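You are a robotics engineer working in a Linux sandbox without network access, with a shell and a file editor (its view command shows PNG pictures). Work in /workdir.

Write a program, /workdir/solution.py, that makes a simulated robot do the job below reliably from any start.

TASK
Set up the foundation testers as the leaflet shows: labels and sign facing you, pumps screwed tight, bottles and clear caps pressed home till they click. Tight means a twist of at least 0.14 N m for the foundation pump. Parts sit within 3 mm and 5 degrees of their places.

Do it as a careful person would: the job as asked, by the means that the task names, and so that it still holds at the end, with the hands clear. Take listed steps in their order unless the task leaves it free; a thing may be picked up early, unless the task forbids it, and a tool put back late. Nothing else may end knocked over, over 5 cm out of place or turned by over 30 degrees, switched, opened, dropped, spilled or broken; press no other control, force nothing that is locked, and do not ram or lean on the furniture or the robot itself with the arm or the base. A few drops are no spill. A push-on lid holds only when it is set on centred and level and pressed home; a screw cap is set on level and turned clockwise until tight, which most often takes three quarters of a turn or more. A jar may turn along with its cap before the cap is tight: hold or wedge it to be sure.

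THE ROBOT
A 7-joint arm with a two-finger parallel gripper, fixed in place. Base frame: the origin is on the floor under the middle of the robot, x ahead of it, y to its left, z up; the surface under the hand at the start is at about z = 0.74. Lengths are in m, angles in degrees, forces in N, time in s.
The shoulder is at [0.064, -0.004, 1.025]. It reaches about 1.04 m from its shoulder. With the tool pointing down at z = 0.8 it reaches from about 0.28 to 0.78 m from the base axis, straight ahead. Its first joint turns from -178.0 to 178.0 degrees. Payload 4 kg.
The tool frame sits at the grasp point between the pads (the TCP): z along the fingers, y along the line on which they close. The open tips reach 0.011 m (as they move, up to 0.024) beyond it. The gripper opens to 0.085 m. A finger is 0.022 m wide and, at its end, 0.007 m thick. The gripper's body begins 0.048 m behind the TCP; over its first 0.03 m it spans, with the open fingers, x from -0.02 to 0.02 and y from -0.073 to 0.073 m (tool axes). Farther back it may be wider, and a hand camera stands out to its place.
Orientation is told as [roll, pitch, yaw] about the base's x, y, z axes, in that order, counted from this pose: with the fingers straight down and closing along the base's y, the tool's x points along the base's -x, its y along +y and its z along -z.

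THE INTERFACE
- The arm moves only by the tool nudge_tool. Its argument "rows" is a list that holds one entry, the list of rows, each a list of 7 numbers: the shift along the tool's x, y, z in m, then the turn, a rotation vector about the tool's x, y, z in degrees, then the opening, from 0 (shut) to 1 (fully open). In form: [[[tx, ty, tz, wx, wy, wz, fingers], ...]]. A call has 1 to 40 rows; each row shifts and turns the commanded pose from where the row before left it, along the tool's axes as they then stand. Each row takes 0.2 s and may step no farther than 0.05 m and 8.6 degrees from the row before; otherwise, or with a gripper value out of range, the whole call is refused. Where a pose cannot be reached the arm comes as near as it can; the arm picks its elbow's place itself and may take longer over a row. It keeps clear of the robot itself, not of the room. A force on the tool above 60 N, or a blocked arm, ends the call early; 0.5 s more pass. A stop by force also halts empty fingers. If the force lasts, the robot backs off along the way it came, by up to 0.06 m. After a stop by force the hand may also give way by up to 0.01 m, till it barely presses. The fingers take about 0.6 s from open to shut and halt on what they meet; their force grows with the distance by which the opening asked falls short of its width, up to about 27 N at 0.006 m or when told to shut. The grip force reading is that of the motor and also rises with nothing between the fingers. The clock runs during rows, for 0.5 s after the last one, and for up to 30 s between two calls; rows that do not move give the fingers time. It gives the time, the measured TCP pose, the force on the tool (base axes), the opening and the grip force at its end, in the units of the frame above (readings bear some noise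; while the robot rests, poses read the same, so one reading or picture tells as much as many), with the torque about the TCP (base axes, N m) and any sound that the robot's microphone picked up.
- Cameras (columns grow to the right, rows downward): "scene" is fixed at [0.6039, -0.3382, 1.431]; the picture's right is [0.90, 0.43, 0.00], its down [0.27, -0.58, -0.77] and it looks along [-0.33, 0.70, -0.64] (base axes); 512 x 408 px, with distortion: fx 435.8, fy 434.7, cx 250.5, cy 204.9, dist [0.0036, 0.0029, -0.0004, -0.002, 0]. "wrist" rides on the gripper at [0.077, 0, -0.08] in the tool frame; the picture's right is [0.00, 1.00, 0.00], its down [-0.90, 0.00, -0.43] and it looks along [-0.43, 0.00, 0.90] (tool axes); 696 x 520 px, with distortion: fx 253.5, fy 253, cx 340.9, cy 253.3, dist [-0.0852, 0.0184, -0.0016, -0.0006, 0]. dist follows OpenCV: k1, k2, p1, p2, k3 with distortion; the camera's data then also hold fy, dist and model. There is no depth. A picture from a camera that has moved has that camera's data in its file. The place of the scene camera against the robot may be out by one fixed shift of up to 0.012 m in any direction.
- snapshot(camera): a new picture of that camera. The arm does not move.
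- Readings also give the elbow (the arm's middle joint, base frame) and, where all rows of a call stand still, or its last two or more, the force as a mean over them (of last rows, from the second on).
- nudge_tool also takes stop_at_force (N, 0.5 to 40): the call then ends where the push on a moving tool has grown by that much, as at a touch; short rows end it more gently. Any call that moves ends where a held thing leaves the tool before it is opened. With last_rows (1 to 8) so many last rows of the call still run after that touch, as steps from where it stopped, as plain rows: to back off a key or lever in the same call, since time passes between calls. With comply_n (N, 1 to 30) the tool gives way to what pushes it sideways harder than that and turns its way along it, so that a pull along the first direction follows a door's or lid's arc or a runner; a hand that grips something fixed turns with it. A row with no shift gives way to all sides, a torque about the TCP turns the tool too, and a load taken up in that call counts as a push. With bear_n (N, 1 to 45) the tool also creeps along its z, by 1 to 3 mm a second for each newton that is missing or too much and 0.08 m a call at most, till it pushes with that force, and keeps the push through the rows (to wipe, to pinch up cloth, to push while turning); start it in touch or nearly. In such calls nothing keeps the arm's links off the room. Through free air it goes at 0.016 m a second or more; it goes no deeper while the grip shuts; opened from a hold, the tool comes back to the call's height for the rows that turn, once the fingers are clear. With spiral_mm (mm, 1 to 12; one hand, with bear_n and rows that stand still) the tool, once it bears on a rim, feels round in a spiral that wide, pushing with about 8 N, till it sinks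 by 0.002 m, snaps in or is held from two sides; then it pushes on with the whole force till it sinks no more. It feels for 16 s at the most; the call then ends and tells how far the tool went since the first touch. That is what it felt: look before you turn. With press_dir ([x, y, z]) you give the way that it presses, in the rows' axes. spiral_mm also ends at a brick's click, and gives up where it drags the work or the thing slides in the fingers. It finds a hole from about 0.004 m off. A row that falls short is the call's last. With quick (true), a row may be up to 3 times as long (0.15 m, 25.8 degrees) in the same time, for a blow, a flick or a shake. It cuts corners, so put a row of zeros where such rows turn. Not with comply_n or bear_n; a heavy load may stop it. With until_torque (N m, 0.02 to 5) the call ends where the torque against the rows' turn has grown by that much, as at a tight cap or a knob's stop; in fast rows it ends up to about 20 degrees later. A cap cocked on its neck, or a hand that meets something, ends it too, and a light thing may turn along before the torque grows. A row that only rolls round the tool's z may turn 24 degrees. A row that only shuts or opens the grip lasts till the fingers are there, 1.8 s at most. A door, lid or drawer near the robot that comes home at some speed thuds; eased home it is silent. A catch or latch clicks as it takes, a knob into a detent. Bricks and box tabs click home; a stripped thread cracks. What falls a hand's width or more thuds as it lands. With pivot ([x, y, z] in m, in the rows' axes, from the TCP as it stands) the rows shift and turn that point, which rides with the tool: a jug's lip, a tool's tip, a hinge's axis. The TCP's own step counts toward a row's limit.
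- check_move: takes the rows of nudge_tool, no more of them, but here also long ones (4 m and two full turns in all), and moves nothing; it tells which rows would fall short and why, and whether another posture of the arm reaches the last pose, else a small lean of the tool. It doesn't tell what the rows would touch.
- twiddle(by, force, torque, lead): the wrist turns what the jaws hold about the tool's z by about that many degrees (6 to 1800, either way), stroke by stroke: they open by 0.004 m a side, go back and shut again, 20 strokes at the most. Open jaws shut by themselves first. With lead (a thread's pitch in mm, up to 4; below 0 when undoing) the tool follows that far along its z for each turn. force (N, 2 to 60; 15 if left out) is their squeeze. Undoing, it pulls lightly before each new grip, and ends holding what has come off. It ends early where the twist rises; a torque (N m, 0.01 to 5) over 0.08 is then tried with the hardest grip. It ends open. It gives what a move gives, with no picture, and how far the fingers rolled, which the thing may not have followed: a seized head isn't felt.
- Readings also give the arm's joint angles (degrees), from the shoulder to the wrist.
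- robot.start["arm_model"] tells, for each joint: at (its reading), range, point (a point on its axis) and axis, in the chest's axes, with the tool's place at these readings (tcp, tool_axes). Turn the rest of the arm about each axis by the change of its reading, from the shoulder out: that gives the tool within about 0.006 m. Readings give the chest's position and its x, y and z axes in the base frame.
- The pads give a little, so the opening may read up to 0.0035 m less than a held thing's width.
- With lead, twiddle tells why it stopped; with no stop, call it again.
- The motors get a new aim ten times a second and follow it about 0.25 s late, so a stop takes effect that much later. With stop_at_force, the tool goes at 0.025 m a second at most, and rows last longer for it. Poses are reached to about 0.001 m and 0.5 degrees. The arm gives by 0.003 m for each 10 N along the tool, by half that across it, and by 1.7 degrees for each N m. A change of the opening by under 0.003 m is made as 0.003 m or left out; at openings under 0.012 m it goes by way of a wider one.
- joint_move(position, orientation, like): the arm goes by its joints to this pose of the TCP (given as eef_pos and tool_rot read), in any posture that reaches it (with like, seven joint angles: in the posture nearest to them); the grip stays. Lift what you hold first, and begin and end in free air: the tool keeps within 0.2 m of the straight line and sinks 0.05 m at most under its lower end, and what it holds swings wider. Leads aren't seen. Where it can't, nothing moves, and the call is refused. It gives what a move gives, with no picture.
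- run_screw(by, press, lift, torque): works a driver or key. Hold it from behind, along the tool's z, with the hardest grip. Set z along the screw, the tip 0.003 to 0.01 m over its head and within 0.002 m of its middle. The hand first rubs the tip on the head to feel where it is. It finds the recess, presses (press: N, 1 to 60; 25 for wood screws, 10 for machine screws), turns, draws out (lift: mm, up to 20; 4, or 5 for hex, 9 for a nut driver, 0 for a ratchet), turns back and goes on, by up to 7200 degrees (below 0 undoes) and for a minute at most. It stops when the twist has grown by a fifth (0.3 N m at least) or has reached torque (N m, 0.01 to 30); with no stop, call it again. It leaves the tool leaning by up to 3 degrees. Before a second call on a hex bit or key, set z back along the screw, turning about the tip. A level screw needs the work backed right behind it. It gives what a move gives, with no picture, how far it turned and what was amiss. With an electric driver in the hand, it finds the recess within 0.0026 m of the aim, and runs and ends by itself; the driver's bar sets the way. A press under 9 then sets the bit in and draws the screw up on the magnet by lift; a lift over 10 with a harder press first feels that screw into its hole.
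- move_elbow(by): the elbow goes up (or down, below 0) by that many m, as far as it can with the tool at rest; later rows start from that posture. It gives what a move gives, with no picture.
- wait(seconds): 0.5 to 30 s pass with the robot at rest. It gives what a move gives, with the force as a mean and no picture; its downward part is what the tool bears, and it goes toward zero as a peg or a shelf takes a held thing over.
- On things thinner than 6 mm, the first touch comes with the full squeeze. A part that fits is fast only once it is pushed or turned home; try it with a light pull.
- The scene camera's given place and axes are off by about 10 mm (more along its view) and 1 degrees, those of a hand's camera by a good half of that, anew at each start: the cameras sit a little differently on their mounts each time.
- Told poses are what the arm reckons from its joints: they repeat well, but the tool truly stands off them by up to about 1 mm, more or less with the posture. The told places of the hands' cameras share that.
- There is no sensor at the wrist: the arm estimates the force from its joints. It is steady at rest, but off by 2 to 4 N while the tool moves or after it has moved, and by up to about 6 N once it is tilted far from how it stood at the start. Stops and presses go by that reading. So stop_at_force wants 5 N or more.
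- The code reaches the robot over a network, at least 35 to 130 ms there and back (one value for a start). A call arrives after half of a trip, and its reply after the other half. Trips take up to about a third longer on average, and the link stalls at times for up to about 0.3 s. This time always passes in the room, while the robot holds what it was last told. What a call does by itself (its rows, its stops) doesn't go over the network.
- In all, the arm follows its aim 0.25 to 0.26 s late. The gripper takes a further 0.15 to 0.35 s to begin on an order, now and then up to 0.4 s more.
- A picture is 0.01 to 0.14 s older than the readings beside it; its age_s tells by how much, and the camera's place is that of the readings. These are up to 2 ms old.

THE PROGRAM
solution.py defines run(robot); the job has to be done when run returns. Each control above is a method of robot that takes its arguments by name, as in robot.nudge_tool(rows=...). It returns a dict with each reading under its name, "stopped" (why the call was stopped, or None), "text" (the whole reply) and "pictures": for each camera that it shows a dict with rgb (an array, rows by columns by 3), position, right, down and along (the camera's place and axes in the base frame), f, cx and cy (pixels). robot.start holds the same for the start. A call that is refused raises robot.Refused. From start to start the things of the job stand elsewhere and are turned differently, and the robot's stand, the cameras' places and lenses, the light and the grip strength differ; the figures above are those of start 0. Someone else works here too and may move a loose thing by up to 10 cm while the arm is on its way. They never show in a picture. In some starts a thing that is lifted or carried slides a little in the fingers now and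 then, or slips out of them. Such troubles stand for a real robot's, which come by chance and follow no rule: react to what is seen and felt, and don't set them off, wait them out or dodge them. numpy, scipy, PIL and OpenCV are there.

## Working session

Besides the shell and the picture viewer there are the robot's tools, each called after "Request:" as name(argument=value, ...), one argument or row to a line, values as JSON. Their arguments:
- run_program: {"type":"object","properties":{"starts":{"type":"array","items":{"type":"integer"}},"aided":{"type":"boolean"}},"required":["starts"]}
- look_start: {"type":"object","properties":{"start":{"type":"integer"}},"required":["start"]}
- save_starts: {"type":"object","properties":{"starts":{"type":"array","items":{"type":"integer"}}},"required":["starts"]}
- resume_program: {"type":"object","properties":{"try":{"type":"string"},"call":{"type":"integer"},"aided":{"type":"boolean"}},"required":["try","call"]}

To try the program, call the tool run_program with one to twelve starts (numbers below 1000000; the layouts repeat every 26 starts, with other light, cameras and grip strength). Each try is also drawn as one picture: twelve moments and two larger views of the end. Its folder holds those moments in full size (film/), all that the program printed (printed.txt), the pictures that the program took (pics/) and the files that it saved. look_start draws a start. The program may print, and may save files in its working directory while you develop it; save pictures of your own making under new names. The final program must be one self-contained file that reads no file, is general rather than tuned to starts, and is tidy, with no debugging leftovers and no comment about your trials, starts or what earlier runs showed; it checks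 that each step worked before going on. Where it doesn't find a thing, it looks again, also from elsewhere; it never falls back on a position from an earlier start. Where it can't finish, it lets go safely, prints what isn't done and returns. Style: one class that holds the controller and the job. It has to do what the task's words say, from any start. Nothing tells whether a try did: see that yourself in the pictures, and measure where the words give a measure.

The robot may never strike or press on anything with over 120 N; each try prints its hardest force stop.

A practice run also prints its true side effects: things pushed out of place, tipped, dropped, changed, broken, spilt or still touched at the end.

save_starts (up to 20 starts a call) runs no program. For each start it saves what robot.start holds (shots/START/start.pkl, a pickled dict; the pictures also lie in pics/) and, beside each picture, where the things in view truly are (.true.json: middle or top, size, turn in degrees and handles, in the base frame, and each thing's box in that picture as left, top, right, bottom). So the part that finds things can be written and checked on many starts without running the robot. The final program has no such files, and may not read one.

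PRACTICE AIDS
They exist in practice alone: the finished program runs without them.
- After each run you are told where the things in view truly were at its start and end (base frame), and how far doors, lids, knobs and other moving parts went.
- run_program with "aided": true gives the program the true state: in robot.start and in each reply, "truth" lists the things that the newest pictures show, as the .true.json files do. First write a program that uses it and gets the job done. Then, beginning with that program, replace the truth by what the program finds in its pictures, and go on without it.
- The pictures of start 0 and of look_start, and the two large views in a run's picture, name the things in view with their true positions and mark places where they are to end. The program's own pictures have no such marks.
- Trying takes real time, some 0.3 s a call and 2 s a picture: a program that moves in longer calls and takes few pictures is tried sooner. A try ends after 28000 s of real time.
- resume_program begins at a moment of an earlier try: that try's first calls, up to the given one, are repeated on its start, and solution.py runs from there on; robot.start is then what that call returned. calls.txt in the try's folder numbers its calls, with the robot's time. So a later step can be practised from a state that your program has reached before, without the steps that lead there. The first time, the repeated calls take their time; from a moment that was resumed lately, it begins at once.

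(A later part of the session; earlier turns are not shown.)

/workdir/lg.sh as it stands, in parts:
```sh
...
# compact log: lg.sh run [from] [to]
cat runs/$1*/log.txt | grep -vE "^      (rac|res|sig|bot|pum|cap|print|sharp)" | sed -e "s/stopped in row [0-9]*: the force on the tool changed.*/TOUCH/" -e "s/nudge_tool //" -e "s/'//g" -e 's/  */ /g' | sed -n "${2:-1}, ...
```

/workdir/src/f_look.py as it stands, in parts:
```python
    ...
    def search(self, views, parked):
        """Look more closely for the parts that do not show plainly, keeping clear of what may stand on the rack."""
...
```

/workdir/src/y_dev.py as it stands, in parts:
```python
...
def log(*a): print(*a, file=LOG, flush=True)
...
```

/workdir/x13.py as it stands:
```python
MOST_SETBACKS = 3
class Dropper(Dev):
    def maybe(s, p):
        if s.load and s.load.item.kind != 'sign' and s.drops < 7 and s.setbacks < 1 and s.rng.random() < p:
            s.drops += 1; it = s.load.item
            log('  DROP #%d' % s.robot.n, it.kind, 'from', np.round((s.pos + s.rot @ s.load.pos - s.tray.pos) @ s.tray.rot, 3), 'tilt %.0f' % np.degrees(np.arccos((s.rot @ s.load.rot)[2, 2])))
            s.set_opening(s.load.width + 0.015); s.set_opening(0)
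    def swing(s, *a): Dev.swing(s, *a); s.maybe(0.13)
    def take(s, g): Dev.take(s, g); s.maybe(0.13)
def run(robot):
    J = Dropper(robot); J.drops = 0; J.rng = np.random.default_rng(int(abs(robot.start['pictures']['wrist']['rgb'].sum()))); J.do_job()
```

Request:
run_program(
  starts=[105,106,108,109,110,111,112,114],
  aided=true,
)

```text
start 105: the program ran to its end; ended at 2206 s after 1030 calls; force stops 0; side effects: none; picture: runs/034_start105/film.png
truly, at the start (base frame, m): tester sign middle [0.544, 0.005, 0.824], turned -89.0 degrees; square ivory bottle middle [0.604, -0.177, 0.758], turned -133.0 degrees; foundation pump middle [0.543, -0.371, 0.753], turned -98.0 degrees; clear pump cap middle [0.423, -0.341, 0.756], turned -168.0 degrees; square honey bottle middle [0.378, -0.156, 0.758], turned 162.0 degrees; foundation pump middle [0.318, -0.304, 0.753], turned -114.0 degrees; clear pump cap middle [0.309, -0.226, 0.756], turned -78.0 degrees; square mocha bottle middle [0.376, -0.037, 0.758], turned -114.0 degrees; foundation pump middle [0.586, -0.393, 0.753], turned -63.0 degrees; clear pump cap middle [0.329, -0.428, 0.756], turned 4.0 degrees; sign rest middle [0.543, 0.005, 0.753], turned -89.0 degrees; leaflet middle [0.744, -0.235, 0.873], turned -90.0 degrees
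truly, at the end (base frame, m): tester sign middle [0.543, 0.003, 0.835], turned -89.0 degrees; square ivory bottle middle [0.5, -0.098, 0.76], turned 57.0 degrees; foundation pump middle [0.543, -0.371, 0.753], turned -98.0 degrees; clear pump cap middle [0.423, -0.341, 0.756], turned -168.0 degrees; square honey bottle middle [0.497, -0.559, 0.758], turned 107.0 degrees; foundation pump middle [0.485, -0.301, 0.807], turned 31.0 degrees; clear pump cap middle [0.485, -0.301, 0.837], turned 16.0 degrees; square mocha bottle middle [0.485, -0.301, 0.789], turned -90.0 degrees; foundation pump middle [0.586, -0.393, 0.753], turned -63.0 degrees; clear pump cap middle [0.329, -0.428, 0.756], turned 4.0 degrees; pump rack middle [0.46, -0.47, 0.771], turned -90.0 degrees; leaflet middle [0.744, -0.235, 0.873], turned -90.0 degrees; sign rest middle [0.543, 0.003, 0.753], turned -89.0 degrees
Setback: the bottle slipped out of the fingers.
Setback: the bottle slipped out of the fingers.
Setback: no grip was found on the bottle.
Setback: no grip was found on the bottle.
Setback: the cap slipped out of the fingers.
Setback: the sign did not find its hole.
Setback: the sign is not where it was seen.
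Setback: the sign is not where it was seen.
Not done: the ivory bottle, the honey bottle, the ivory pump, the honey pump, the ivory cap, the honey cap, the sign.

start 106: the program ran to its end; ended at 2057 s after 752 calls; force stops 0; side effects: pump head2 on the floor; picture: runs/034_start106/film.png
truly, at the start (base frame, m): tester sign middle [0.454, 0.531, 0.824], turned -45.0 degrees; square ivory bottle middle [0.52, 0.424, 0.758], turned 153.0 degrees; foundation pump middle [0.66, 0.22, 0.753], turned -54.0 degrees; clear pump cap middle [0.395, 0.484, 0.756], turned -111.0 degrees; square honey bottle middle [0.605, 0.386, 0.758], turned -124.0 degrees; foundation pump middle [0.617, -0.038, 0.753], turned -72.0 degrees; clear pump cap middle [0.445, 0.184, 0.756], turned 89.0 degrees; square mocha bottle middle [0.346, 0.344, 0.758], turned 65.0 degrees; foundation pump middle [0.497, 0.097, 0.753], turned 137.0 degrees; clear pump cap middle [0.398, 0.296, 0.756], turned -142.0 degrees; sign rest middle [0.453, 0.53, 0.753], turned -45.0 degrees
truly, at the end (base frame, m): tester sign middle [0.575, 0.314, 0.83], turned -45.0 degrees; square ivory bottle middle [0.691, 0.095, 0.842], turned 105.0 degrees; foundation pump middle [0.591, 0.236, 0.807], turned -89.0 degrees; clear pump cap middle [0.395, 0.484, 0.756], turned -111.0 degrees; square honey bottle middle [0.646, 0.066, 0.842], turned -107.0 degrees; foundation pump middle [0.617, -0.038, 0.753], turned -72.0 degrees; clear pump cap middle [0.591, 0.236, 0.837], turned 132.0 degrees; square mocha bottle middle [0.591, 0.236, 0.789], turned -45.0 degrees; clear pump cap middle [0.398, 0.296, 0.756], turned -142.0 degrees; pump rack middle [0.693, 0.099, 0.771],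 turned -45.0 degrees; leaflet middle [0.727, 0.466, 0.873], turned -45.0 degrees; sign rest middle [0.454, 0.532, 0.753], turned -45.0 degrees
Setback: the bottle slipped out of the fingers.
Setback: the bottle slipped out of the fingers.
Setback: the arm did not get where it was sent.
Setback: the bottle slipped out of the fingers.
Setback: the pump slipped out of the fingers.
Setback: the cap slipped out of the fingers.
Not done: the ivory bottle, the honey bottle, the ivory pump, the honey pump, the ivory cap, the honey cap.

start 108: the program ran to its end; ended at 2328 s after 879 calls; force stops 0; side effects: pump cap2 on the floor; picture: runs/034_start108/film.png
truly, at the start (base frame, m): tester sign middle [0.345, 0.554, 0.824], turned -47.0 degrees; square ivory bottle middle [0.24, 0.366, 0.758], turned 61.0 degrees; foundation pump middle [0.585, 0.287, 0.753], turned 22.0 degrees; clear pump cap middle [0.342, 0.288, 0.756], turned 83.0 degrees; square honey bottle middle [0.208, 0.493, 0.758], turned 126.0 degrees; foundation pump middle [0.452, 0.16, 0.753], turned -103.0 degrees; clear pump cap middle [0.44, 0.236, 0.756], turned 30.0 degrees; square mocha bottle middle [0.415, 0.089, 0.758], turned -75.0 degrees; foundation pump middle [0.52, 0.135, 0.753], turned -64.0 degrees; clear pump cap middle [0.338, 0.192, 0.756], turned -143.0 degrees; grooved post middle [0.624, -0.093, 0.834], turned -45.0 degrees; grooved post middle [0.681, -0.036, 0.834], turned -45.0 degrees; globe bulb middle [0.653, -0.158, 0.782], turned -45.0 degrees; pump rack middle [0.587, 0.134, 0.771], turned -45.0 degrees; globe bulb middle [0.699, -0.111, 0.782], turned -45.0 degrees; bulb and post rack middle [0.678, -0.09, 0.755], turned -45.0 degrees
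truly, at the end (base frame, m): tester sign middle [0.469, 0.349, 0.83], turned -45.0 degrees; square ivory bottle middle [0.398, 0.381, 0.788], turned -124.0 degrees; foundation pump middle [0.485, 0.272, 0.807], turned -45.0 degrees; clear pump cap middle [0.485, 0.272, 0.837], turned 123.0 degrees; square honey bottle middle [0.438, 0.318, 0.789], turned -45.0 degrees; foundation pump middle [0.42, 0.366, 0.788], turned 56.0 degrees; clear pump cap middle [0.438, 0.318, 0.837], turned -61.0 degrees; square mocha bottle middle [0.485, 0.272, 0.789], turned -44.0 degrees; foundation pump middle [0.438, 0.318, 0.807], turned -30.0 degrees; clear pump cap middle [0.356, -0.688, 0.016], turned -178.0 degrees; pump rack middle [0.587, 0.135, 0.771], turned -45.0 degrees; leaflet middle [0.621, 0.501, 0.873], turned -45.0 degrees; sign rest middle [0.345, 0.555, 0.753], turned -49.0 degrees
Setback: the bottle slipped out of the fingers.
Setback: the pump slipped out of the fingers.
Setback: the pump's collar did not reach the thread.
Setback: the pump does not stand where it was left.
Setback: the cap slipped out of the fingers.
Not done: the ivory pump, the ivory cap.

start 109: the program ran to its end; ended at 1981 s after 763 calls; force stops 0; side effects: none; picture: runs/034_start109/film.png
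truly, at the start (base frame, m): tester sign middle [0.433, 0.567, 0.824], turned -35.0 degrees; square ivory bottle middle [0.384, 0.48, 0.758], turned 100.0 degrees; foundation pump middle [0.6, 0.462, 0.753], turned 43.0 degrees; clear pump cap middle [0.489, 0.248, 0.756], turned -109.0 degrees; square honey bottle middle [0.552, 0.213, 0.758], turned 48.0 degrees; foundation pump middle [0.692, 0.369, 0.753], turned -6.0 degrees; clear pump cap middle [0.569, 0.464, 0.756], turned -54.0 degrees; square mocha bottle middle [0.34, 0.385, 0.758], turned 1.0 degrees; foundation pump middle [0.809, 0.281, 0.753], turned 98.0 degrees; clear pump cap middle [0.408, 0.333, 0.756], turned 38.0 degrees; sign rest middle [0.432, 0.565, 0.753], turned -35.0 degrees
truly, at the end (base frame, m): tester sign middle [0.575, 0.384, 0.83], turned -45.0 degrees; square ivory bottle middle [0.498, 0.4, 0.789], turned -45.0 degrees; foundation pump middle [0.591, 0.307, 0.807], turned 168.0 degrees; clear pump cap middle [0.591, 0.307, 0.837], turned -134.0 degrees; square honey bottle middle [0.714, 0.082, 0.758], turned 112.0 degrees; foundation pump middle [0.692, 0.369, 0.753], turned -6.0 degrees; clear pump cap middle [0.569, 0.464, 0.756], turned -54.0 degrees; square mocha bottle middle [0.591, 0.307, 0.789], turned -45.0 degrees; foundation pump middle [0.498, 0.4, 0.807], turned 45.0 degrees; clear pump cap middle [0.498, 0.4, 0.837], turned 107.0 degrees; pump rack middle [0.694, 0.17, 0.771], turned -45.0 degrees; leaflet middle [0.727, 0.536, 0.873], turned -45.0 degrees; sign rest middle [0.433, 0.567, 0.753], turned -35.0 degrees
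Setback: the bottle slipped out of the fingers.
Setback: the fingers did not get the bottle.
Setback: the fingers did not get the bottle.
Setback: the fingers did not get the bottle.
Setback: the pump slipped out of the fingers.
Setback: the pump slipped out of the fingers.
Not done: the honey bottle, the honey pump, the honey cap.

start 110: the program ran to its end; ended at 1477 s after 612 calls; force stops 0; side effects: none; picture: runs/034_start110/film.png
truly, at the start (base frame, m): tester sign middle [0.446, 0.596, 0.824], turned -45.0 degrees; square ivory bottle middle [0.478, 0.243, 0.758], turned -56.0 degrees; foundation pump middle [0.564, 0.155, 0.753], turned -34.0 degrees; clear pump cap middle [0.474, 0.466, 0.756], turned -53.0 degrees; square honey bottle middle [0.56, 0.477, 0.758], turned 43.0 degrees; foundation pump middle [0.408, 0.195, 0.753], turned -131.0 degrees; clear pump cap middle [0.613, 0.051, 0.756], turned 177.0 degrees; square mocha bottle middle [0.32, 0.45, 0.758], turned 33.0 degrees; foundation pump middle [0.745, 0.286, 0.753], turned 61.0 degrees; clear pump cap middle [0.668, 0.236, 0.756], turned -95.0 degrees; sign rest middle [0.445, 0.595, 0.753], turned -45.0 degrees
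truly, at the end (base frame, m): tester sign middle [0.575, 0.385, 0.83], turned -45.0 degrees; square ivory bottle middle [0.491, 0.399, 0.792], turned 134.0 degrees; foundation pump middle [0.564, 0.155, 0.753], turned -34.0 degrees; clear pump cap middle [0.474, 0.466, 0.756], turned -53.0 degrees; square honey bottle middle [0.56, 0.477, 0.758], turned 43.0 degrees; foundation pump middle [0.408, 0.195, 0.753], turned -131.0 degrees; clear pump cap middle [0.591, 0.307, 0.837], turned 136.0 degrees; square mocha bottle middle [0.591, 0.307, 0.789], turned -45.0 degrees; foundation pump middle [0.591, 0.307, 0.807], turned -44.0 degrees; clear pump cap middle [0.668, 0.236, 0.756], turned -95.0 degrees; pump rack middle [0.693, 0.17, 0.771], turned -45.0 degrees; leaflet middle [0.714, 0.54, 0.873], turned -45.0 degrees; sign rest middle [0.448, 0.597, 0.753], turned -46.0 degrees
Setback: the bottle slipped out of the fingers.
Setback: the bottle slipped out of the fingers.
Setback: the bottle did not click home.
Setback: the bottle does not stand where it was left.
Setback: the arm did not get where it was sent.
Setback: the cap slipped out of the fingers.
Not done: the ivory bottle, the honey bottle, the ivory pump, the honey pump, the ivory cap, the honey cap.

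start 111: the program ran to its end; ended at 2836 s after 1143 calls; force stops 0; side effects: pump head2 on the floor; picture: runs/034_start111/film.png
truly, at the start (base frame, m): tester sign middle [0.418, 0.567, 0.824], turned -45.0 degrees; square ivory bottle middle [0.248, 0.348, 0.758], turned -77.0 degrees; foundation pump middle [0.61, 0.189, 0.753], turned -58.0 degrees; clear pump cap middle [0.378, 0.308, 0.756], turned 15.0 degrees; square honey bottle middle [0.514, 0.441, 0.758], turned 130.0 degrees; foundation pump middle [0.721, 0.246, 0.753], turned 27.0 degrees; clear pump cap middle [0.374, 0.42, 0.756], turned 51.0 degrees; square mocha bottle middle [0.44, 0.268, 0.758], turned 23.0 degrees; foundation pump middle [0.455, 0.123, 0.753], turned -117.0 degrees; clear pump cap middle [0.59, 0.383, 0.756], turned 161.0 degrees; pump rack middle [0.658, 0.134, 0.771], turned -45.0 degrees; grooved post middle [0.752, -0.036, 0.834], turned -45.0 degrees
truly, at the end (base frame, m): tester sign middle [0.54, 0.349, 0.83], turned -45.0 degrees; square ivory bottle middle [0.462, 0.365, 0.789], turned -45.0 degrees; foundation pump middle [0.556, 0.272, 0.807], turned -164.0 degrees; clear pump cap middle [0.462, 0.365, 0.837], turned -162.0 degrees; square honey bottle middle [0.509, 0.318, 0.789], turned -45.0 degrees; foundation pump middle [0.462, 0.365, 0.807], turned -74.0 degrees; clear pump cap middle [0.374, 0.42, 0.756], turned 51.0 degrees; square mocha bottle middle [0.556, 0.272, 0.789], turned -45.0 degrees; clear pump cap middle [0.556, 0.272, 0.837], turned 117.0 degrees; pump rack middle [0.659, 0.135, 0.771], turned -45.0 degrees; leaflet middle [0.682, 0.511, 0.873], turned -46.0 degrees; sign rest middle [0.419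, 0.568, 0.753], turned -45.0 degrees
Setback: the bottle slipped out of the fingers.
Setback: the fingers met something on their way to the bottle.
Setback: the bottle slipped out of the fingers.
Setback: the bottle slipped out of the fingers.
Setback: the pump slipped out of the fingers.
Setback: the pump slipped out of the fingers.
Setback: no loose pump was found.
Setback: no loose pump was found.
Setback: no loose pump was found.
Setback: the cap slipped out of the fingers.
Setback: the cap slipped out of the fingers.
Not done: the honey pump, the honey cap.

start 112: the program ran to its end; ended at 2169 s after 917 calls; force stops 0; side effects: none; picture: runs/034_start112/film.png
truly, at the start (base frame, m): tester sign middle [0.347, 0.567, 0.824], turned -45.0 degrees; square ivory bottle middle [0.241, 0.522, 0.758], turned 125.0 degrees; foundation pump middle [0.27, 0.304, 0.753], turned -124.0 degrees; clear pump cap middle [0.282, 0.389, 0.756], turned -99.0 degrees; square honey bottle middle [0.175, 0.39, 0.758], turned -161.0 degrees; foundation pump middle [0.577, 0.048, 0.753], turned -50.0 degrees; clear pump cap middle [0.612, 0.272, 0.756], turned -46.0 degrees; square mocha bottle middle [0.358, 0.447, 0.758], turned -168.0 degrees; foundation pump middle [0.33, 0.153, 0.753], turned -154.0 degrees; clear pump cap middle [0.428, 0.198, 0.756], turned -180.0 degrees
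truly, at the end (base frame, m): tester sign middle [0.469, 0.349, 0.83], turned -45.0 degrees; square ivory bottle middle [0.392, 0.365, 0.789], turned -45.0 degrees; foundation pump middle [0.392, 0.365, 0.807], turned -120.0 degrees; clear pump cap middle [0.485, 0.272, 0.837], turned 113.0 degrees; square honey bottle middle [0.438, 0.318, 0.789], turned -45.0 degrees; foundation pump middle [0.438, 0.318, 0.807], turned -70.0 degrees; clear pump cap middle [0.438, 0.318, 0.837], turned -102.0 degrees; square mocha bottle middle [0.485, 0.272, 0.789], turned -44.0 degrees; foundation pump middle [0.485, 0.272, 0.807], turned -30.0 degrees; clear pump cap middle [0.392, 0.365, 0.837], turned 164.0 degrees; pump rack middle [0.587, 0.135, 0.771], turned -45.0 degrees; leaflet middle [0.614, 0.505, 0.873], turned -44.0 degrees; sign rest middle [0.347, 0.567, 0.753], turned -45.0 degrees
Setback: the bottle slipped out of the fingers.
Setback: the bottle is not where it was seen.
Setback: the bottle slipped out of the fingers.
Setback: the pump slipped out of the fingers.
Setback: the pump slipped out of the fingers.
Setback: the cap slipped out of the fingers.
The testers are set up.

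start 114: the program ran to its end; ended at 2150 s after 913 calls; force stops 0; side effects: none; picture: runs/034_start114/film.png
truly, at the start (base frame, m): tester sign middle [0.454, 0.531, 0.824], turned -45.0 degrees; square ivory bottle middle [0.421, 0.427, 0.758], turned 35.0 degrees; foundation pump middle [0.604, 0.372, 0.753], turned -161.0 degrees; clear pump cap middle [0.684, 0.312, 0.756], turned -31.0 degrees; square honey bottle middle [0.443, 0.221, 0.758], turned -61.0 degrees; foundation pump middle [0.528, 0.101, 0.753], turned 154.0 degrees; clear pump cap middle [0.3, 0.41, 0.756], turned -85.0 degrees; square mocha bottle middle [0.334, 0.304, 0.758], turned 83.0 degrees; foundation pump middle [0.589, -0.002, 0.753], turned -117.0 degrees; clear pump cap middle [0.578, 0.178, 0.756], turned 139.0 degrees; sign rest middle [0.453, 0.53, 0.753], turned -45.0 degrees
truly, at the end (base frame, m): tester sign middle [0.576, 0.314, 0.83], turned -45.0 degrees; square ivory bottle middle [0.495, 0.327, 0.789], turned 135.0 degrees; foundation pump middle [0.544, 0.283, 0.807], turned -30.0 degrees; clear pump cap middle [0.505, 0.081, 0.756], turned -170.0 degrees; square honey bottle middle [0.544, 0.283, 0.789], turned -45.0 degrees; foundation pump middle [0.591, 0.236, 0.807], turned 150.0 degrees; clear pump cap middle [0.591, 0.236, 0.837], turned 60.0 degrees; square mocha bottle middle [0.591, 0.236, 0.789], turned -45.0 degrees; foundation pump middle [0.589, -0.002, 0.753], turned -117.0 degrees; clear pump cap middle [0.544, 0.283, 0.837], turned -15.0 degrees; pump rack middle [0.694, 0.1, 0.771], turned -45.0 degrees; leaflet middle [0.727, 0.466, 0.873], turned -45.0 degrees; sign rest middle [0.453, 0.531, 0.753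], turned -45.0 degrees
Setback: the bottle is not where it was seen.
Setback: the bottle slipped out of the fingers.
Setback: the bottle did not click home.
Setback: the bottle does not stand where it was left.
Setback: the cap slipped out of the fingers.
Setback: the cap slipped out of the fingers.
Not done: the ivory bottle, the ivory pump, the ivory cap.
```

```bash
cd /workdir; cat > dr.sh <<'E'
#!/bin/bash
for s in "${@:2}"; do echo "#### $s"; grep -E "DROP|UNFOUND|SETBACK|confirm|drag " runs/$1_start$s/log.txt | grep -v "slipped out" | sed 's/  */ /g; s/!! SETBACK/!!/' | uniq | cut -c1-110; done
E
chmod +x dr.sh; ./dr.sh 034 105 106 108 109 110 111 112 114
```

```text
#### 105
 DROP #69 bottle from [-0.011 0.066 0.078] tilt 0
 confirm #113 bot?=i9.00 d(-23.4,313.4,30.0) y-179 t90 s0.60/31 [ 0.035 -0.227 0.018]
 UNFOUND bottle [0.012 0.086 0.048] tilt 90 yaw -93.0
 DROP #252 bottle from [-0.092 -0.236 0.133] tilt 0
 confirm #297 bot?=h9.00 d(-125.7,-8.6,84.0) y59 t0 s0.59/39 [ 0.034 -0.227 0.018]
 confirm #304 bot?=i9.00 d(-279.6,-106.5,30.0) y93 t90 s1.00/38 [0.291 0.193 0.018]
 UNFOUND bottle [0.012 0.086 0.048] tilt 90 yaw -93.0
 UNFOUND bottle [-0.091 -0.236 0.102] tilt 0 yaw 30.0
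 drag #304
!! #304 no grip was found on the bottle
 confirm #343 bot?=h9.00 d(-126.3,-8.4,84.0) y59 t0 s0.61/51 [ 0.035 -0.227 0.018]
 confirm #348 bot?=i9.00 d(-278.6,-106.4,30.0) y93 t90 s1.00/39 [0.29 0.193 0.018]
 UNFOUND bottle [0.012 0.086 0.048] tilt 90 yaw -93.0
 UNFOUND bottle [-0.091 -0.236 0.102] tilt 0 yaw 30.0
 drag #348
!! #348 no grip was found on the bottle
 confirm #393 bot?=h9.00 d(-126.0,-8.2,84.0) y59 t0 s0.66/49 [ 0.035 -0.228 0.018]
 confirm #400 bot?=i9.00 d(-279.4,-107.0,30.0) y93 t90 s1.00/42 [0.291 0.193 0.018]
 UNFOUND bottle [0.012 0.086 0.048] tilt 90 yaw -93.0
 UNFOUND bottle [-0.091 -0.236 0.102] tilt 0 yaw 30.0
 DROP #481 cap from [-0.091 -0.235 0.11 ] tilt 0
 confirm #528 bot?=h9.00 d(-33.5,-96.1,0.0) y-18 t90 s0.65/50 [ 0.035 -0.228 0.018]
 confirm #534 bot?=h-0.76 d(0.4,1.2,0.0) y-161 t90 s0.91/44 [ 0.001 -0.325 0.018]
 confirm #540 astray cap^ d(1.1,0.9,-0.5) y-42 t0 s0.56/20 [-0.09 -0.236 0.083]
 UNFOUND bottle [0.012 0.086 0.048] tilt 90 yaw -93.0
!! #756 the sign did not find its hole
 confirm #961 bot?=h-0.77 d(0.6,1.5,0.0) y-161 t90 s0.88/46 [ 0.001 -0.325 0.018]
!! #978 the sign is not where it was seen
 UNFOUND bottle [ 0.002 -0.324 0.018] tilt 90 yaw 107.0
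!! #1027 the sign is not where it was seen
#### 106
 confirm #47 cap d(0.5,-1.5,0.0) y-179 t90 s0.57/34 [0.025 0.248 0.016]
 confirm #54 cap d(1.8,-3.3,0.0) y179 t90 s0.49/22 [-0.107 0.115 0.016]
 DROP #73 bottle from [-0.145 0.169 0.088] tilt 90
 confirm #117 cap d(0.8,-1.2,0.0) y-178 t90 s0.59/43 [0.025 0.248 0.016]
 confirm #124 cap d(1.2,-1.0,0.0) y178 t90 s0.46/12 [-0.106 0.113 0.016]
 DROP #203 bottle from [-0.091 -0.235 0.109] tilt 0
 confirm #245 cap d(0.9,-2.0,0.0) y-179 t90 s0.64/44 [0.025 0.248 0.016]
 confirm #252 bot?=i9.00 d(-219.3,-76.2,0.0) y-107 t90 s1.00/24 [0.291 0.192 0.018]
 confirm #252 astray cap d(0.4,-1.1,-1.5) y0 t90 s0.67/82 [-0.105 0.113 0.017]
 UNFOUND bottle [-0.093 -0.226 0.102] tilt 0 yaw -108.0
!! #310 the arm did not get where it was sent
 confirm #350 cap d(0.7,-2.7,0.0) y-179 t90 s0.67/44 [0.025 0.249 0.016]
 confirm #356 astray cap d(-173.9,247.4,-42.7) y137 t90 s0.54/22 [ 0.023 -0.248 0.059]
 confirm #356 astray cap d(0.6,-1.0,-1.0) y179 t90 s0.63/68 [-0.106 0.113 0.017]
 UNFOUND bottle [-0.092 -0.227 0.102] tilt 0 yaw -107.0
 confirm #418 cap d(1.1,-1.6,0.0) y-178 t90 s0.65/51 [0.025 0.248 0.016]
 confirm #425 bot?=i9.00 d(-74.5,-10.0,84.0) y30 t0 s0.61/42 [ 0.035 -0.228 0.018]
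 confirm #432 bot?=m9.00 d(-298.7,-256.7,31.0) y-90 t0 s1.00/22 [0.287 0.189 0.018]
 confirm #432 cap d(0.9,-1.5,0.0) y179 t90 s0.49/19 [-0.106 0.113 0.016]
 confirm #438 astray bot^?=h-1.33 d(0.3,-1.4,-0.5) y179 t0 s0.78/83 [-0.092 -0.226 0.103]
 UNFOUND bottle [-0.04 -0.239 0.102] tilt 0 yaw 104.0
 DROP #460 pump from [-0.22 -0.099 0.083] tilt 90
 confirm #502 cap d(1.1,-1.4,0.0) y-179 t90 s0.55/34 [0.025 0.248 0.016]
 confirm #508 pum d(2.2,-1.9,0.0) y91 t90 s0.51/42 [ 0.024 -0.126 0.013]
 confirm #514 bot?=i9.00 d(-73.7,-10.8,84.0) y30 t0 s0.61/37 [ 0.034 -0.228 0.018]
 confirm #520 cap d(1.2,-1.2,0.0) y177 t90 s0.49/24 [-0.106 0.113 0.016]
 confirm #526 astray bot^?=i-1.11 d(0.5,-1.6,-0.5) y-89 t0 s0.92/94 [-0.04 -0.237 0.103]
 UNFOUND pump [-0.338 0.059 -0.727] tilt 90 yaw -150.0
 DROP #625 cap from [ 0.02 -0.234 0.11 ] tilt 0
 confirm #667 cap d(0.7,-1.4,0.0) y-180 t90 s0.56/30 [0.025 0.248 0.016]
 confirm #674 cap d(0.8,-1.9,0.0) y-3 t90 s0.48/15 [-0.106 0.113 0.016]
 confirm #680 astray pum d(-11.7,39.2,53.7) y-41 t0 s0.54/35 [ 0.001 -0.107 0.013]
 confirm #688 astray cap^ d(-0.4,-1.3,-0.5) y-110 t0 s0.61/28 [ 0.02 -0.233 0.083]
 UNFOUND pump [-0.338 0.059 -0.727] tilt 90 yaw -150.0
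#### 108
 DROP #73 bottle from [-0.035 -0.08 0.094] tilt 2
 confirm #117 astray cap d(-0.1,1.2,0.6) y90 t90 s0.64/36 [-0.128 -0.11 0.015]
 confirm #123 astray cap d(-436.9,82.9,11.5) y-66 t90 s0.59/21 [ 0.309 -0.192 0.005]
 UNFOUND cap [-0.781 -0.654 -0.724] tilt 90 yaw -178.0
 DROP #492 pump from [-0.011 0.066 0.1 ] tilt 0
 confirm #537 astray pum^ d(-0.3,-0.3,0.2) y-160 t0 s0.74/73 [-0.011 0.066 0.075]
 UNFOUND cap [-0.781 -0.654 -0.724] tilt 90 yaw -178.0
!! #564 the pump's collar did not reach the thread
 confirm #623 astray cap d(-128.3,-11.2,-31.5) y-146 t90 s0.55/37 [0.027 0.058 0.047]
 UNFOUND bottle [0.014 0.062 0.048] tilt 90 yaw -63.0
 UNFOUND pump [0.039 0.054 0.048] tilt 90 yaw 117.0
 UNFOUND cap [-0.781 -0.654 -0.724] tilt 90 yaw -178.0
!! #640 the pump does not stand where it was left
 confirm #683 astray pum d(-11.2,41.4,54.7) y-86 t0 s0.51/26 [ 0. -0.107 0.012]
 confirm #690 astray cap d(-409.0,-147.3,7.8) y-37 t90 s0.72/27 [0.308 0.194 0.008]
 UNFOUND bottle [0.014 0.062 0.048] tilt 90 yaw -63.0
 UNFOUND pump [0.039 0.054 0.048] tilt 90 yaw 117.0
 UNFOUND cap [-0.781 -0.654 -0.724] tilt 90 yaw -178.0
 DROP #741 cap from [-0.13 -0.11 0.086] tilt 90
 confirm #783 astray pum d(-0.2,3.5,9.4) y87 t90 s0.48/25 [0.039 0.05 0.039]
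 confirm #786 astray cap d(-37.5,-123.7,49.1) y-7 t0 s0.52/27 [0.026 0.058 0.048]
 UNFOUND bottle [0.014 0.062 0.048] tilt 90 yaw -63.0
 UNFOUND pump [0.039 0.054 0.048] tilt 90 yaw 117.0
 UNFOUND cap [-0.781 -0.654 -0.724] tilt 90 yaw -178.0
#### 109
 DROP #97 bottle from [-0.091 -0.235 0.11 ] tilt 0
 confirm #142 bot?=h9.00 d(-125.4,-7.9,84.0) y-124 t0 s0.53/24 [ 0.035 -0.228 0.018]
 UNFOUND bottle [-0.091 -0.236 0.102] tilt 0 yaw -102.0
!! #234 the fingers did not get the bottle
 confirm #275 bot?=h9.00 d(-124.2,4.3,84.0) y57 t0 s0.64/42 [ 0.032 -0.241 0.018]
 UNFOUND bottle [-0.092 -0.237 0.102] tilt 0 yaw -102.0
!! #293 the fingers did not get the bottle
 confirm #333 bot?=h9.00 d(-125.9,3.7,84.0) y56 t0 s0.67/54 [ 0.034 -0.241 0.018]
 UNFOUND bottle [-0.092 -0.237 0.102] tilt 0 yaw -102.0
!! #351 the fingers did not get the bottle
 confirm #394 bot?=h9.00 d(-124.1,4.4,84.0) y57 t0 s0.70/38 [ 0.032 -0.242 0.018]
 confirm #400 astray cap d(-0.8,1.6,-0.1) y7 t90 s0.56/40 [0.086 0.06 0.016]
 UNFOUND bottle [-0.092 -0.237 0.102] tilt 0 yaw -102.0
 UNFOUND cap [0.085 0.062 0.016] tilt 90 yaw -54.0
 DROP #443 pump from [-0.036 -0.236 0.079] tilt 0
 confirm #489 bot?=h9.00 d(-124.5,4.7,84.0) y56 t0 s0.68/40 [ 0.033 -0.242 0.018]
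 confirm #495 astray pum^ d(0.2,1.3,-0.7) y19 t0 s0.81/63 [-0.036 -0.236 0.054]
 UNFOUND bottle [-0.092 -0.237 0.102] tilt 0 yaw -102.0
 DROP #550 pump from [-0.149 -0.112 0.084] tilt 90
 confirm #595 bot?=h-0.66 d(1.5,0.8,0.0) y90 t90 s0.75/44 [-0.084 -0.311 0.018]
#### 110
 DROP #71 bottle from [-0.042 -0.072 0.083] tilt 6
 DROP #207 bottle from [-0.011 0.065 0.078] tilt 0
!! #324 the bottle did not click home
!! #356 the bottle does not stand where it was left
 confirm #397 cap d(-0.7,0.0,0.0) y-178 t90 s0.70/47 [0.019 0.13 0.016]
 confirm #440 astray bot^?=m9.00 d(-1.9,-65.9,0.5) y95 t0 s0.51/23 [-0.01 0.001 0.048]
 UNFOUND bottle [-0.017 0.071 0.052] tilt 164 yaw 134.0
 DROP #514 cap from [-0.187 -0.107 0.086] tilt 90
 UNFOUND bottle [-0.017 0.071 0.052] tilt 164 yaw 134.0
#### 111
 DROP #70 bottle from [-0.064 -0.236 0.133] tilt 0
 confirm #117 bot?=h9.00 d(-212.3,263.8,0.0) y-86 t90 s1.00/20 [ 0.291 -0.18 0.018]
 UNFOUND bottle [-0.064 -0.236 0.102] tilt 0 yaw 99.0
!! #158 the fingers met something on their way to the bottle
 confirm #198 astray bot^?=m-2.01 d(-1.1,0.5,-0.5) y1 t0 s0.79/84 [-0.069 -0.258 0.103]
 DROP #251 bottle from [-0.011 -0.066 0.079] tilt 0
 DROP #405 bottle from [-0.057 -0.046 0.122] tilt 2
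 DROP #518 pump from [-0.029 -0.088 0.13 ] tilt 0
 UNFOUND pump [-0.005 -0.296 -0.727] tilt 90 yaw -67.0
 DROP #677 pump from [-0.111 -0.233 0.112] tilt 56
 confirm #722 pum d(3.2,-2.0,0.0) y88 t90 s0.70/36 [-0.249 -0.077 0.013]
 UNFOUND pump [-0.005 -0.296 -0.727] tilt 90 yaw -67.0
!! #778 no loose pump was found
 UNFOUND pump [-0.005 -0.296 -0.727] tilt 90 yaw -67.0
!! #820 no loose pump was found
 UNFOUND pump [-0.005 -0.296 -0.727] tilt 90 yaw -67.0
!! #861 no loose pump was found
 UNFOUND pump [-0.005 -0.296 -0.727] tilt 90 yaw -67.0
 DROP #916 cap from [0.083 0.007 0.086] tilt 90
 confirm #959 astray pum d(-10.7,41.8,53.3) y33 t0 s0.54/34 [-0. -0.107 0.014]
 UNFOUND pump [-0.005 -0.296 -0.727] tilt 90 yaw -67.0
 DROP #1028 cap from [-0.095 -0.01 0.086] tilt 90
 UNFOUND pump [-0.005 -0.296 -0.727] tilt 90 yaw -67.0
#### 112
 DROP #74 bottle from [-0.014 -0.087 0.091] tilt 3
!! #177 the bottle is not where it was seen
 DROP #287 bottle from [ 0.028 -0.089 0.118] tilt 46
 DROP #425 pump from [-0.19 0.002 0.084] tilt 90
 DROP #611 pump from [-0.091 -0.235 0.08 ] tilt 0
 confirm #654 astray pum d(-10.9,36.7,35.7) y-107 t0 s0.53/57 [ 0.001 -0.103 0.031]
 confirm #661 astray pum^ d(-0.1,-0.9,-0.7) y-43 t0 s0.74/46 [-0.092 -0.234 0.054]
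 DROP #816 cap from [-0.162 -0.136 0.086] tilt 90
#### 114
!! #53 the bottle is not where it was seen
 DROP #268 bottle from [-0.062 -0.108 0.116] tilt 3
 confirm #314 cap d(1.7,-0.2,0.0) y-179 t90 s0.67/53 [-0.095 0.263 0.016]
 confirm #322 cap d(1.2,-0.8,0.0) y-90 t90 s0.62/42 [-0.079 -0.104 0.016]
!! #409 the bottle did not click home
!! #467 the bottle does not stand where it was left
 confirm #505 bot?=i9.00 d(-301.3,-126.2,30.0) y-90 t180 s1.00/23 [0.291 0.192 0.018]
 UNFOUND bottle [-0.01 0.066 0.048] tilt 180 yaw 135.0
 DROP #650 cap from [-0.008 -0.235 0.11 ] tilt 0
 confirm #692 bot?=m9.00 d(-45.5,175.0,31.0) y-1 t0 s0.65/48 [ 0.034 -0.241 0.018]
 confirm #698 astray cap^ d(0.5,-1.4,-0.5) y-123 t0 s0.60/25 [-0.008 -0.233 0.083]
 UNFOUND bottle [-0.015 0.066 0.049] tilt 171 yaw 135.0
 DROP #746 cap from [ 0.081 -0.182 0.097] tilt 63
 confirm #788 cap d(-0.4,-1.8,0.0) y88 t90 s0.75/51 [-0.059 -0.099 0.016]
 confirm #794 bot?=i9.00 d(-290.5,-126.4,31.0) y90 t171 s1.00/30 [0.276 0.192 0.018]
 UNFOUND bottle [-0.015 0.066 0.049] tilt 171 yaw 135.0
```

```bash
cd /workdir && grep -A48 "DROP #207" runs/034_start110/log.txt | grep -vE "^      (rac|res|sig|pum|cap|print|sharp|still)" | sed -e "s/stopped in row [0-9]*: the force on the tool changed.*/TOUCH/" -e 's/  */ /g' | cut -c1-140; echo; grep -A48 "DROP #268" runs/034_start114/log.txt | grep -vE "^      (rac|res|sig|pum|cap|print|sharp|still)|confirm" | sed -e "s/stopped in row [0-9]*: the force on the tool changed.*/TOUCH/" -e 's/  */ /g' | cut -c1-140 | head -22
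```

```text
 DROP #207 bottle from [-0.011 0.065 0.078] tilt 0
!! SETBACK #209 the bottle slipped out of the fingers
survey #230 t=543 (32s) gain 1.00 tray sup 0.91 yaw 45.11 [0.5531 0.3609 0.74 ] [ 4.1 0.5 6.1 0.4 -0.3 0. ]
 boti=i-0.14 d(-0.2,0.6,0.0) y179 t90 s0.86/206 [-0.09 0.032]
 both=h-0.63 d(-0.7,0.3,0.0) y0 t90 s0.95/142 [0.088 0.077]
== bottle #230 t=543
 inspect #235 boti=i-0.17 d(0.1,2.7,0.0) y-2 t90 s0.86/206
 take #235 t=571 bottle cost 3.4 lean 30.0 open 0.056 [ 22. 52. 0. 72. -26. 76. 144.]
 carry cost 0.6 w 0.0363 [38. 65. 0. 53. 53. 94. 55.]
 held #246 bot^?=i9.00 d(0.5,0.9,-3.2) y1 t180 s0.00/0
 #253 nudge_tool {'stop_at_force': 6} z=0.8632 F=[2.0, 0.2, 4.8] w=0.0363 ["TOUCH
 #254 nudge_tool {'stop_at_force': 6} z=0.8632 F=[2.4, 0.3, 5.0] w=0.0363 ["TOUCH
 let go at [0.6 0.2 3.1]
 left #257 bot^i=i-0.17 d(0.9,1.3,-0.5) y1 t180 s0.86/206
 round #270 n=4 bot^i=i-0.17 d(0.9,1.3,-0.5) y1 t180 s0.86/206
 label False bot^i=i-0.17 d(0.9,1.3,-0.5) y1 t180 s0.86/206
 take #270 t=637 bottle cost 0.1 lean 0.0 open 0.076 [12. 46. 0. 57. -0. 77. 3.]
 carry cost 0.1 w 0.0360 [15. 55. 0. 43. -0. 82. 30.]
 held #277 bot^?=i9.00 d(0.9,0.1,0.0) y-0 t179 s0.00/0
 #284 nudge_tool {'stop_at_force': 6} z=0.8664 F=[-0.3, 1.0, 0.4] w=0.0360 ["TOUCH
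 let go at [ 0.6 -0.3 -0.1]
 left #287 bot^i=i-0.17 d(1.0,-0.3,-0.5) y0 t180 s0.86/206
 round #300 n=4 bot^i=i-0.17 d(1.0,-0.3,-0.5) y0 t180 s0.86/206
 label True bot^i=i-0.17 d(1.0,-0.3,-0.5) y-90 t180 s0.86/206
 take #300 t=699 bottle cost 0.4 lean 0.0 open 0.076 [ 15. 55. 0. 40. -0. 86. -60.]
 carry cost 0.2 w 0.0360 [42. 46. 0. 67. 0. 67. 93.]
 held #309 bot^?=i9.00 d(-0.2,-0.9,0.1) y-90 t180 s0.00/0

 DROP #268 bottle from [-0.062 -0.108 0.116] tilt 3
!! SETBACK #270 the bottle slipped out of the fingers
survey #327 t=752 (129s) gain 1.01 tray sup 0.96 yaw 45.06 [0.5518 0.2908 0.74 ] [-0.2 2.9 4.6 -0.2 0.1 -0.2]
 boti=i0.04 d(-0.7,-0.5,0.0) y0 t90 s0.88/146 [-0.125 -0.113]
== bottle #327 t=752
 inspect #331 boti=i0.05 d(1.6,0.5,0.0) y180 t90 s0.88/146
 take #331 t=762 bottle cost 2.6 lean 30.0 open 0.056 [ -6. 43. 0. 93. -35. 57. -54.]
 carry cost 0.7 w 0.0360 [ 33. 62. 0. 58. 56. 88. -125.]
 held #341 bot^?=i9.00 d(-0.1,-0.7,-1.8) y-180 t180 s0.00/0
 #344 nudge_tool {'stop_at_force': 6} z=0.8596 F=[-0.1, -0.6, -0.4] w=0.0360 ["TOUCH
 let go at [0.2 0.2 2. ]
 left #347 bot^i=i0.05 d(-0.3,-0.4,-0.5) y180 t180 s0.88/146
 round #361 n=4 bot^i=i0.05 d(-0.3,-0.4,-0.5) y180 t180 s0.88/146
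 label False bot^i=i0.05 d(-0.3,-0.4,-0.5) y180 t180 s0.88/146
 take #361 t=813 bottle cost 0.5 lean 0.0 open 0.056 [ 7. 48. 0. 54. -0. 78. 8.]
 carry cost 0.1 w 0.0360 [ 6. 45. 0. 63. -0. 72. 39.]
 held #369 bot^?=i9.00 d(0.5,-0.1,-0.6) y-180 t180 s0.00/0
 #374 nudge_tool {'stop_at_force': 6} z=0.8657 F=[0.3, 1.9, 0.8] w=0.0360 ["TOUCH
 let go at [ 0.2 -0. 0.4]
 left #377 bot^i=i0.05 d(0.5,0.4,-0.5) y-180 t180 s0.88/146
 round #390 n=4 bot^i=i0.05 d(0.5,0.4,-0.5) y-180 t180 s0.88/146
 label True bot^i=i0.05 d(0.5,0.4,-0.5) y-90 t180 s0.88/146
```

```bash
cd /workdir && grep -A42 "DROP #492" runs/034_start108/log.txt | grep -vE "^      (rac|res|sig|pum|cap|print|sharp)" | sed -e "s/stopped in row [0-9]*: the force on the tool changed.*/TOUCH/" -e 's/  */ /g' | cut -c1-190; echo; grep -h -A1 "confirm" runs/034_start*/log.txt | grep -v "^--" | awk '/confirm/{a=$0;next} /still/{print a, $3}' | sed 's/  */ /g; s/confirm #[0-9]* //' | awk '{print}' | python3 -c "
import sys,re
T=[];F=[]
for l in sys.stdin:
    d=[float(x) for x in re.search(r'd\((.*?)\)',l).group(1).split(',')]
    k=('A' if 'astray' in l else '')+re.search(r'(bot|pum|cap)\^?',l).group(0)
    s=re.findall(r's(\d\.\d\d/-?\d+)',l)
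    (T if max(map(abs,d))<5 else F).append(k+' '+'>'.join(s))
print('TRUE',' | '.join(sorted(T))); print('JUNK',' | '.join(sorted(F)))"
```

```text
 DROP #492 pump from [-0.011 0.066 0.1 ] tilt 0
!! SETBACK #494 the pump slipped out of the fingers
 confirm #537 astray pum^ d(-0.3,-0.3,0.2) y-160 t0 s0.74/73 [-0.011 0.066 0.075]
 still pump s0.77/26 shift 0.7
survey #540 t=1377 (225s) gain 0.99 tray sup 0.96 yaw 44.95 [0.4464 0.3264 0.74 ] [ 4.6 4.4 12.6 -0. 1. 0.2]
 UNFOUND cap [-0.781 -0.654 -0.724] tilt 90 yaw -178.0
== pump #540 t=1377
 still pump s0.66/42 shift 0.2
 round #551 n=4 pum^ d(-0.4,-0.1,0.2) y-153 t0 s0.74/73
 take #551 t=1434 pump cost 0.1 lean 0.0 open 0.066 [ 48. 32. 0. 88. 0. 61. 144.]
 #556 nudge_tool {} z=0.9203 F=[-0.4, 0.5, -1.6] w=0.0252 ['heard: pop']
 carry cost 0.3 w 0.0252 [48. 32. 0. 88. -0. 61. 87.]
 held #558 pum^ d(-0.2,-0.3,-0.4) y-153 t0 s0.00/0
 #561 nudge_tool {'stop_at_force': 8} z=0.8716 F=[0.5, 1.4, -0.9] w=0.0252 ["TOUCH
 #562 nudge_tool {'stop_at_force': 6} z=0.8716 F=[0.3, 1.3, -0.6] w=0.0252 ["TOUCH
 #563 nudge_tool {'stop_at_force': 6} z=0.8716 F=[0.4, 1.2, -0.6] w=0.0252 ["TOUCH
 #564 nudge_tool {'bear_n': 9, 'spiral_mm': 4} z=0.8699 F=[-1.9, -0.4, 6.0] w=0.0258 ['the tool went since the first touch: [0.0034, -0.0015, -0.0015]']
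!! SETBACK #564 the pump's collar did not reach the thread
 carry cost 0.0 w 0.0255 [ 48. 32. 0. 88. 0. 61. 144.]
 held #567 pum^ d(-3.1,1.2,0.6) y-152 t8 s0.00/0
 still rack s1.00/21 shift 1.7
 #575 nudge_tool {'stop_at_force': 8} z=0.8706 F=[0.6, 0.3, 2.1] w=0.0252 ["TOUCH
 #576 nudge_tool {'stop_at_force': 6} z=0.8705 F=[0.4, 0.5, 2.0] w=0.0252 ["TOUCH
 #577 nudge_tool {'stop_at_force': 6} z=0.8705 F=[0.8, 0.4, 1.6] w=0.0252 ["TOUCH
 let go at [-0.1 -0.6 21. ]
 left #580 pum^ d(49.9,-12.1,-26.7) y-120 t90 s0.74/73
 confirm #623 astray cap d(-128.3,-11.2,-31.5) y-146 t90 s0.55/37 [0.027 0.058 0.047]
 still cap s0.26/-32 shift 2.9
survey #630 t=1623 (141s) gain 0.99 tray sup 0.96 yaw 44.95 [0.4464 0.3264 0.74 ] [ 4.6 4.4 12.6 -0. 1. 0.2]
 UNFOUND bottle [0.014 0.062 0.048] tilt 90 yaw -63.0
 UNFOUND pump [0.039 0.054 0.048] tilt 90 yaw 117.0
 UNFOUND cap [-0.781 -0.654 -0.724] tilt 90 yaw -178.0

TRUE Abot^ 0.78/83>0.75/108 | Abot^ 0.79/84>0.84/100 | Abot^ 0.92/94>0.90/116 | Acap 0.56/40>0.55/22 | Acap 0.63/68>0.56/29 | Acap 0.64/36>0.88/92 | Acap 0.67/82>0.64/47 | Acap^ 0.56/20>0.74/55 | Acap^ 0.60/25>0.72/54 | Acap^ 0.61/28>0.72/42 | Apum^ 0.74/46>0.77/25 | Apum^ 0.74/73>0.77/26 | Apum^ 0.81/63>0.78/27 | bot 0.75/44>0.62/30 | bot 0.88/46>0.72/28 | bot 0.91/44>0.71/27 | cap 0.46/12>0.65/41 | cap 0.48/15>0.73/63 | cap 0.49/19>0.70/57 | cap 0.49/22>0.77/71 | cap 0.49/24>0.77/71 | cap 0.55/34>0.64/44 | cap 0.56/30>0.64/45 | cap 0.57/34>0.65/47 | cap 0.59/43>0.65/48 | cap 0.62/42>0.62/31 | cap 0.64/44>0.69/55 | cap 0.65/51>0.64/45 | cap 0.67/44>0.67/52 | cap 0.67/53>0.65/49 | cap 0.75/51>0.71/35 | pum 0.51/42>0.62/49 | pum 0.70/36>0.64/28
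JUNK Abot^ 0.51/23>0.61/17 | Acap 0.52/27>0.39/-4 | Acap 0.55/37>0.26/-32 | Apum 0.48/25>0.37/-5 | Apum 0.51/26>0.48/6 | Apum 0.53/57>0.40/-4 | Apum 0.54/34>0.44/2 | Apum 0.54/35>0.43/1 | bot 0.53/24>0.60/17 | bot 0.59/39>0.68/24 | bot 0.60/31>0.74/30 | bot 0.61/37>0.45/2 | bot 0.61/42>0.48/4 | bot 0.61/51>0.75/32 | bot 0.64/42>0.70/18 | bot 0.65/48>0.57/11 | bot 0.65/50>0.74/30 | bot 0.66/49>0.74/30 | bot 0.67/54>0.62/17 | bot 0.68/40>0.69/17 | bot 0.70/38>0.69/18
```

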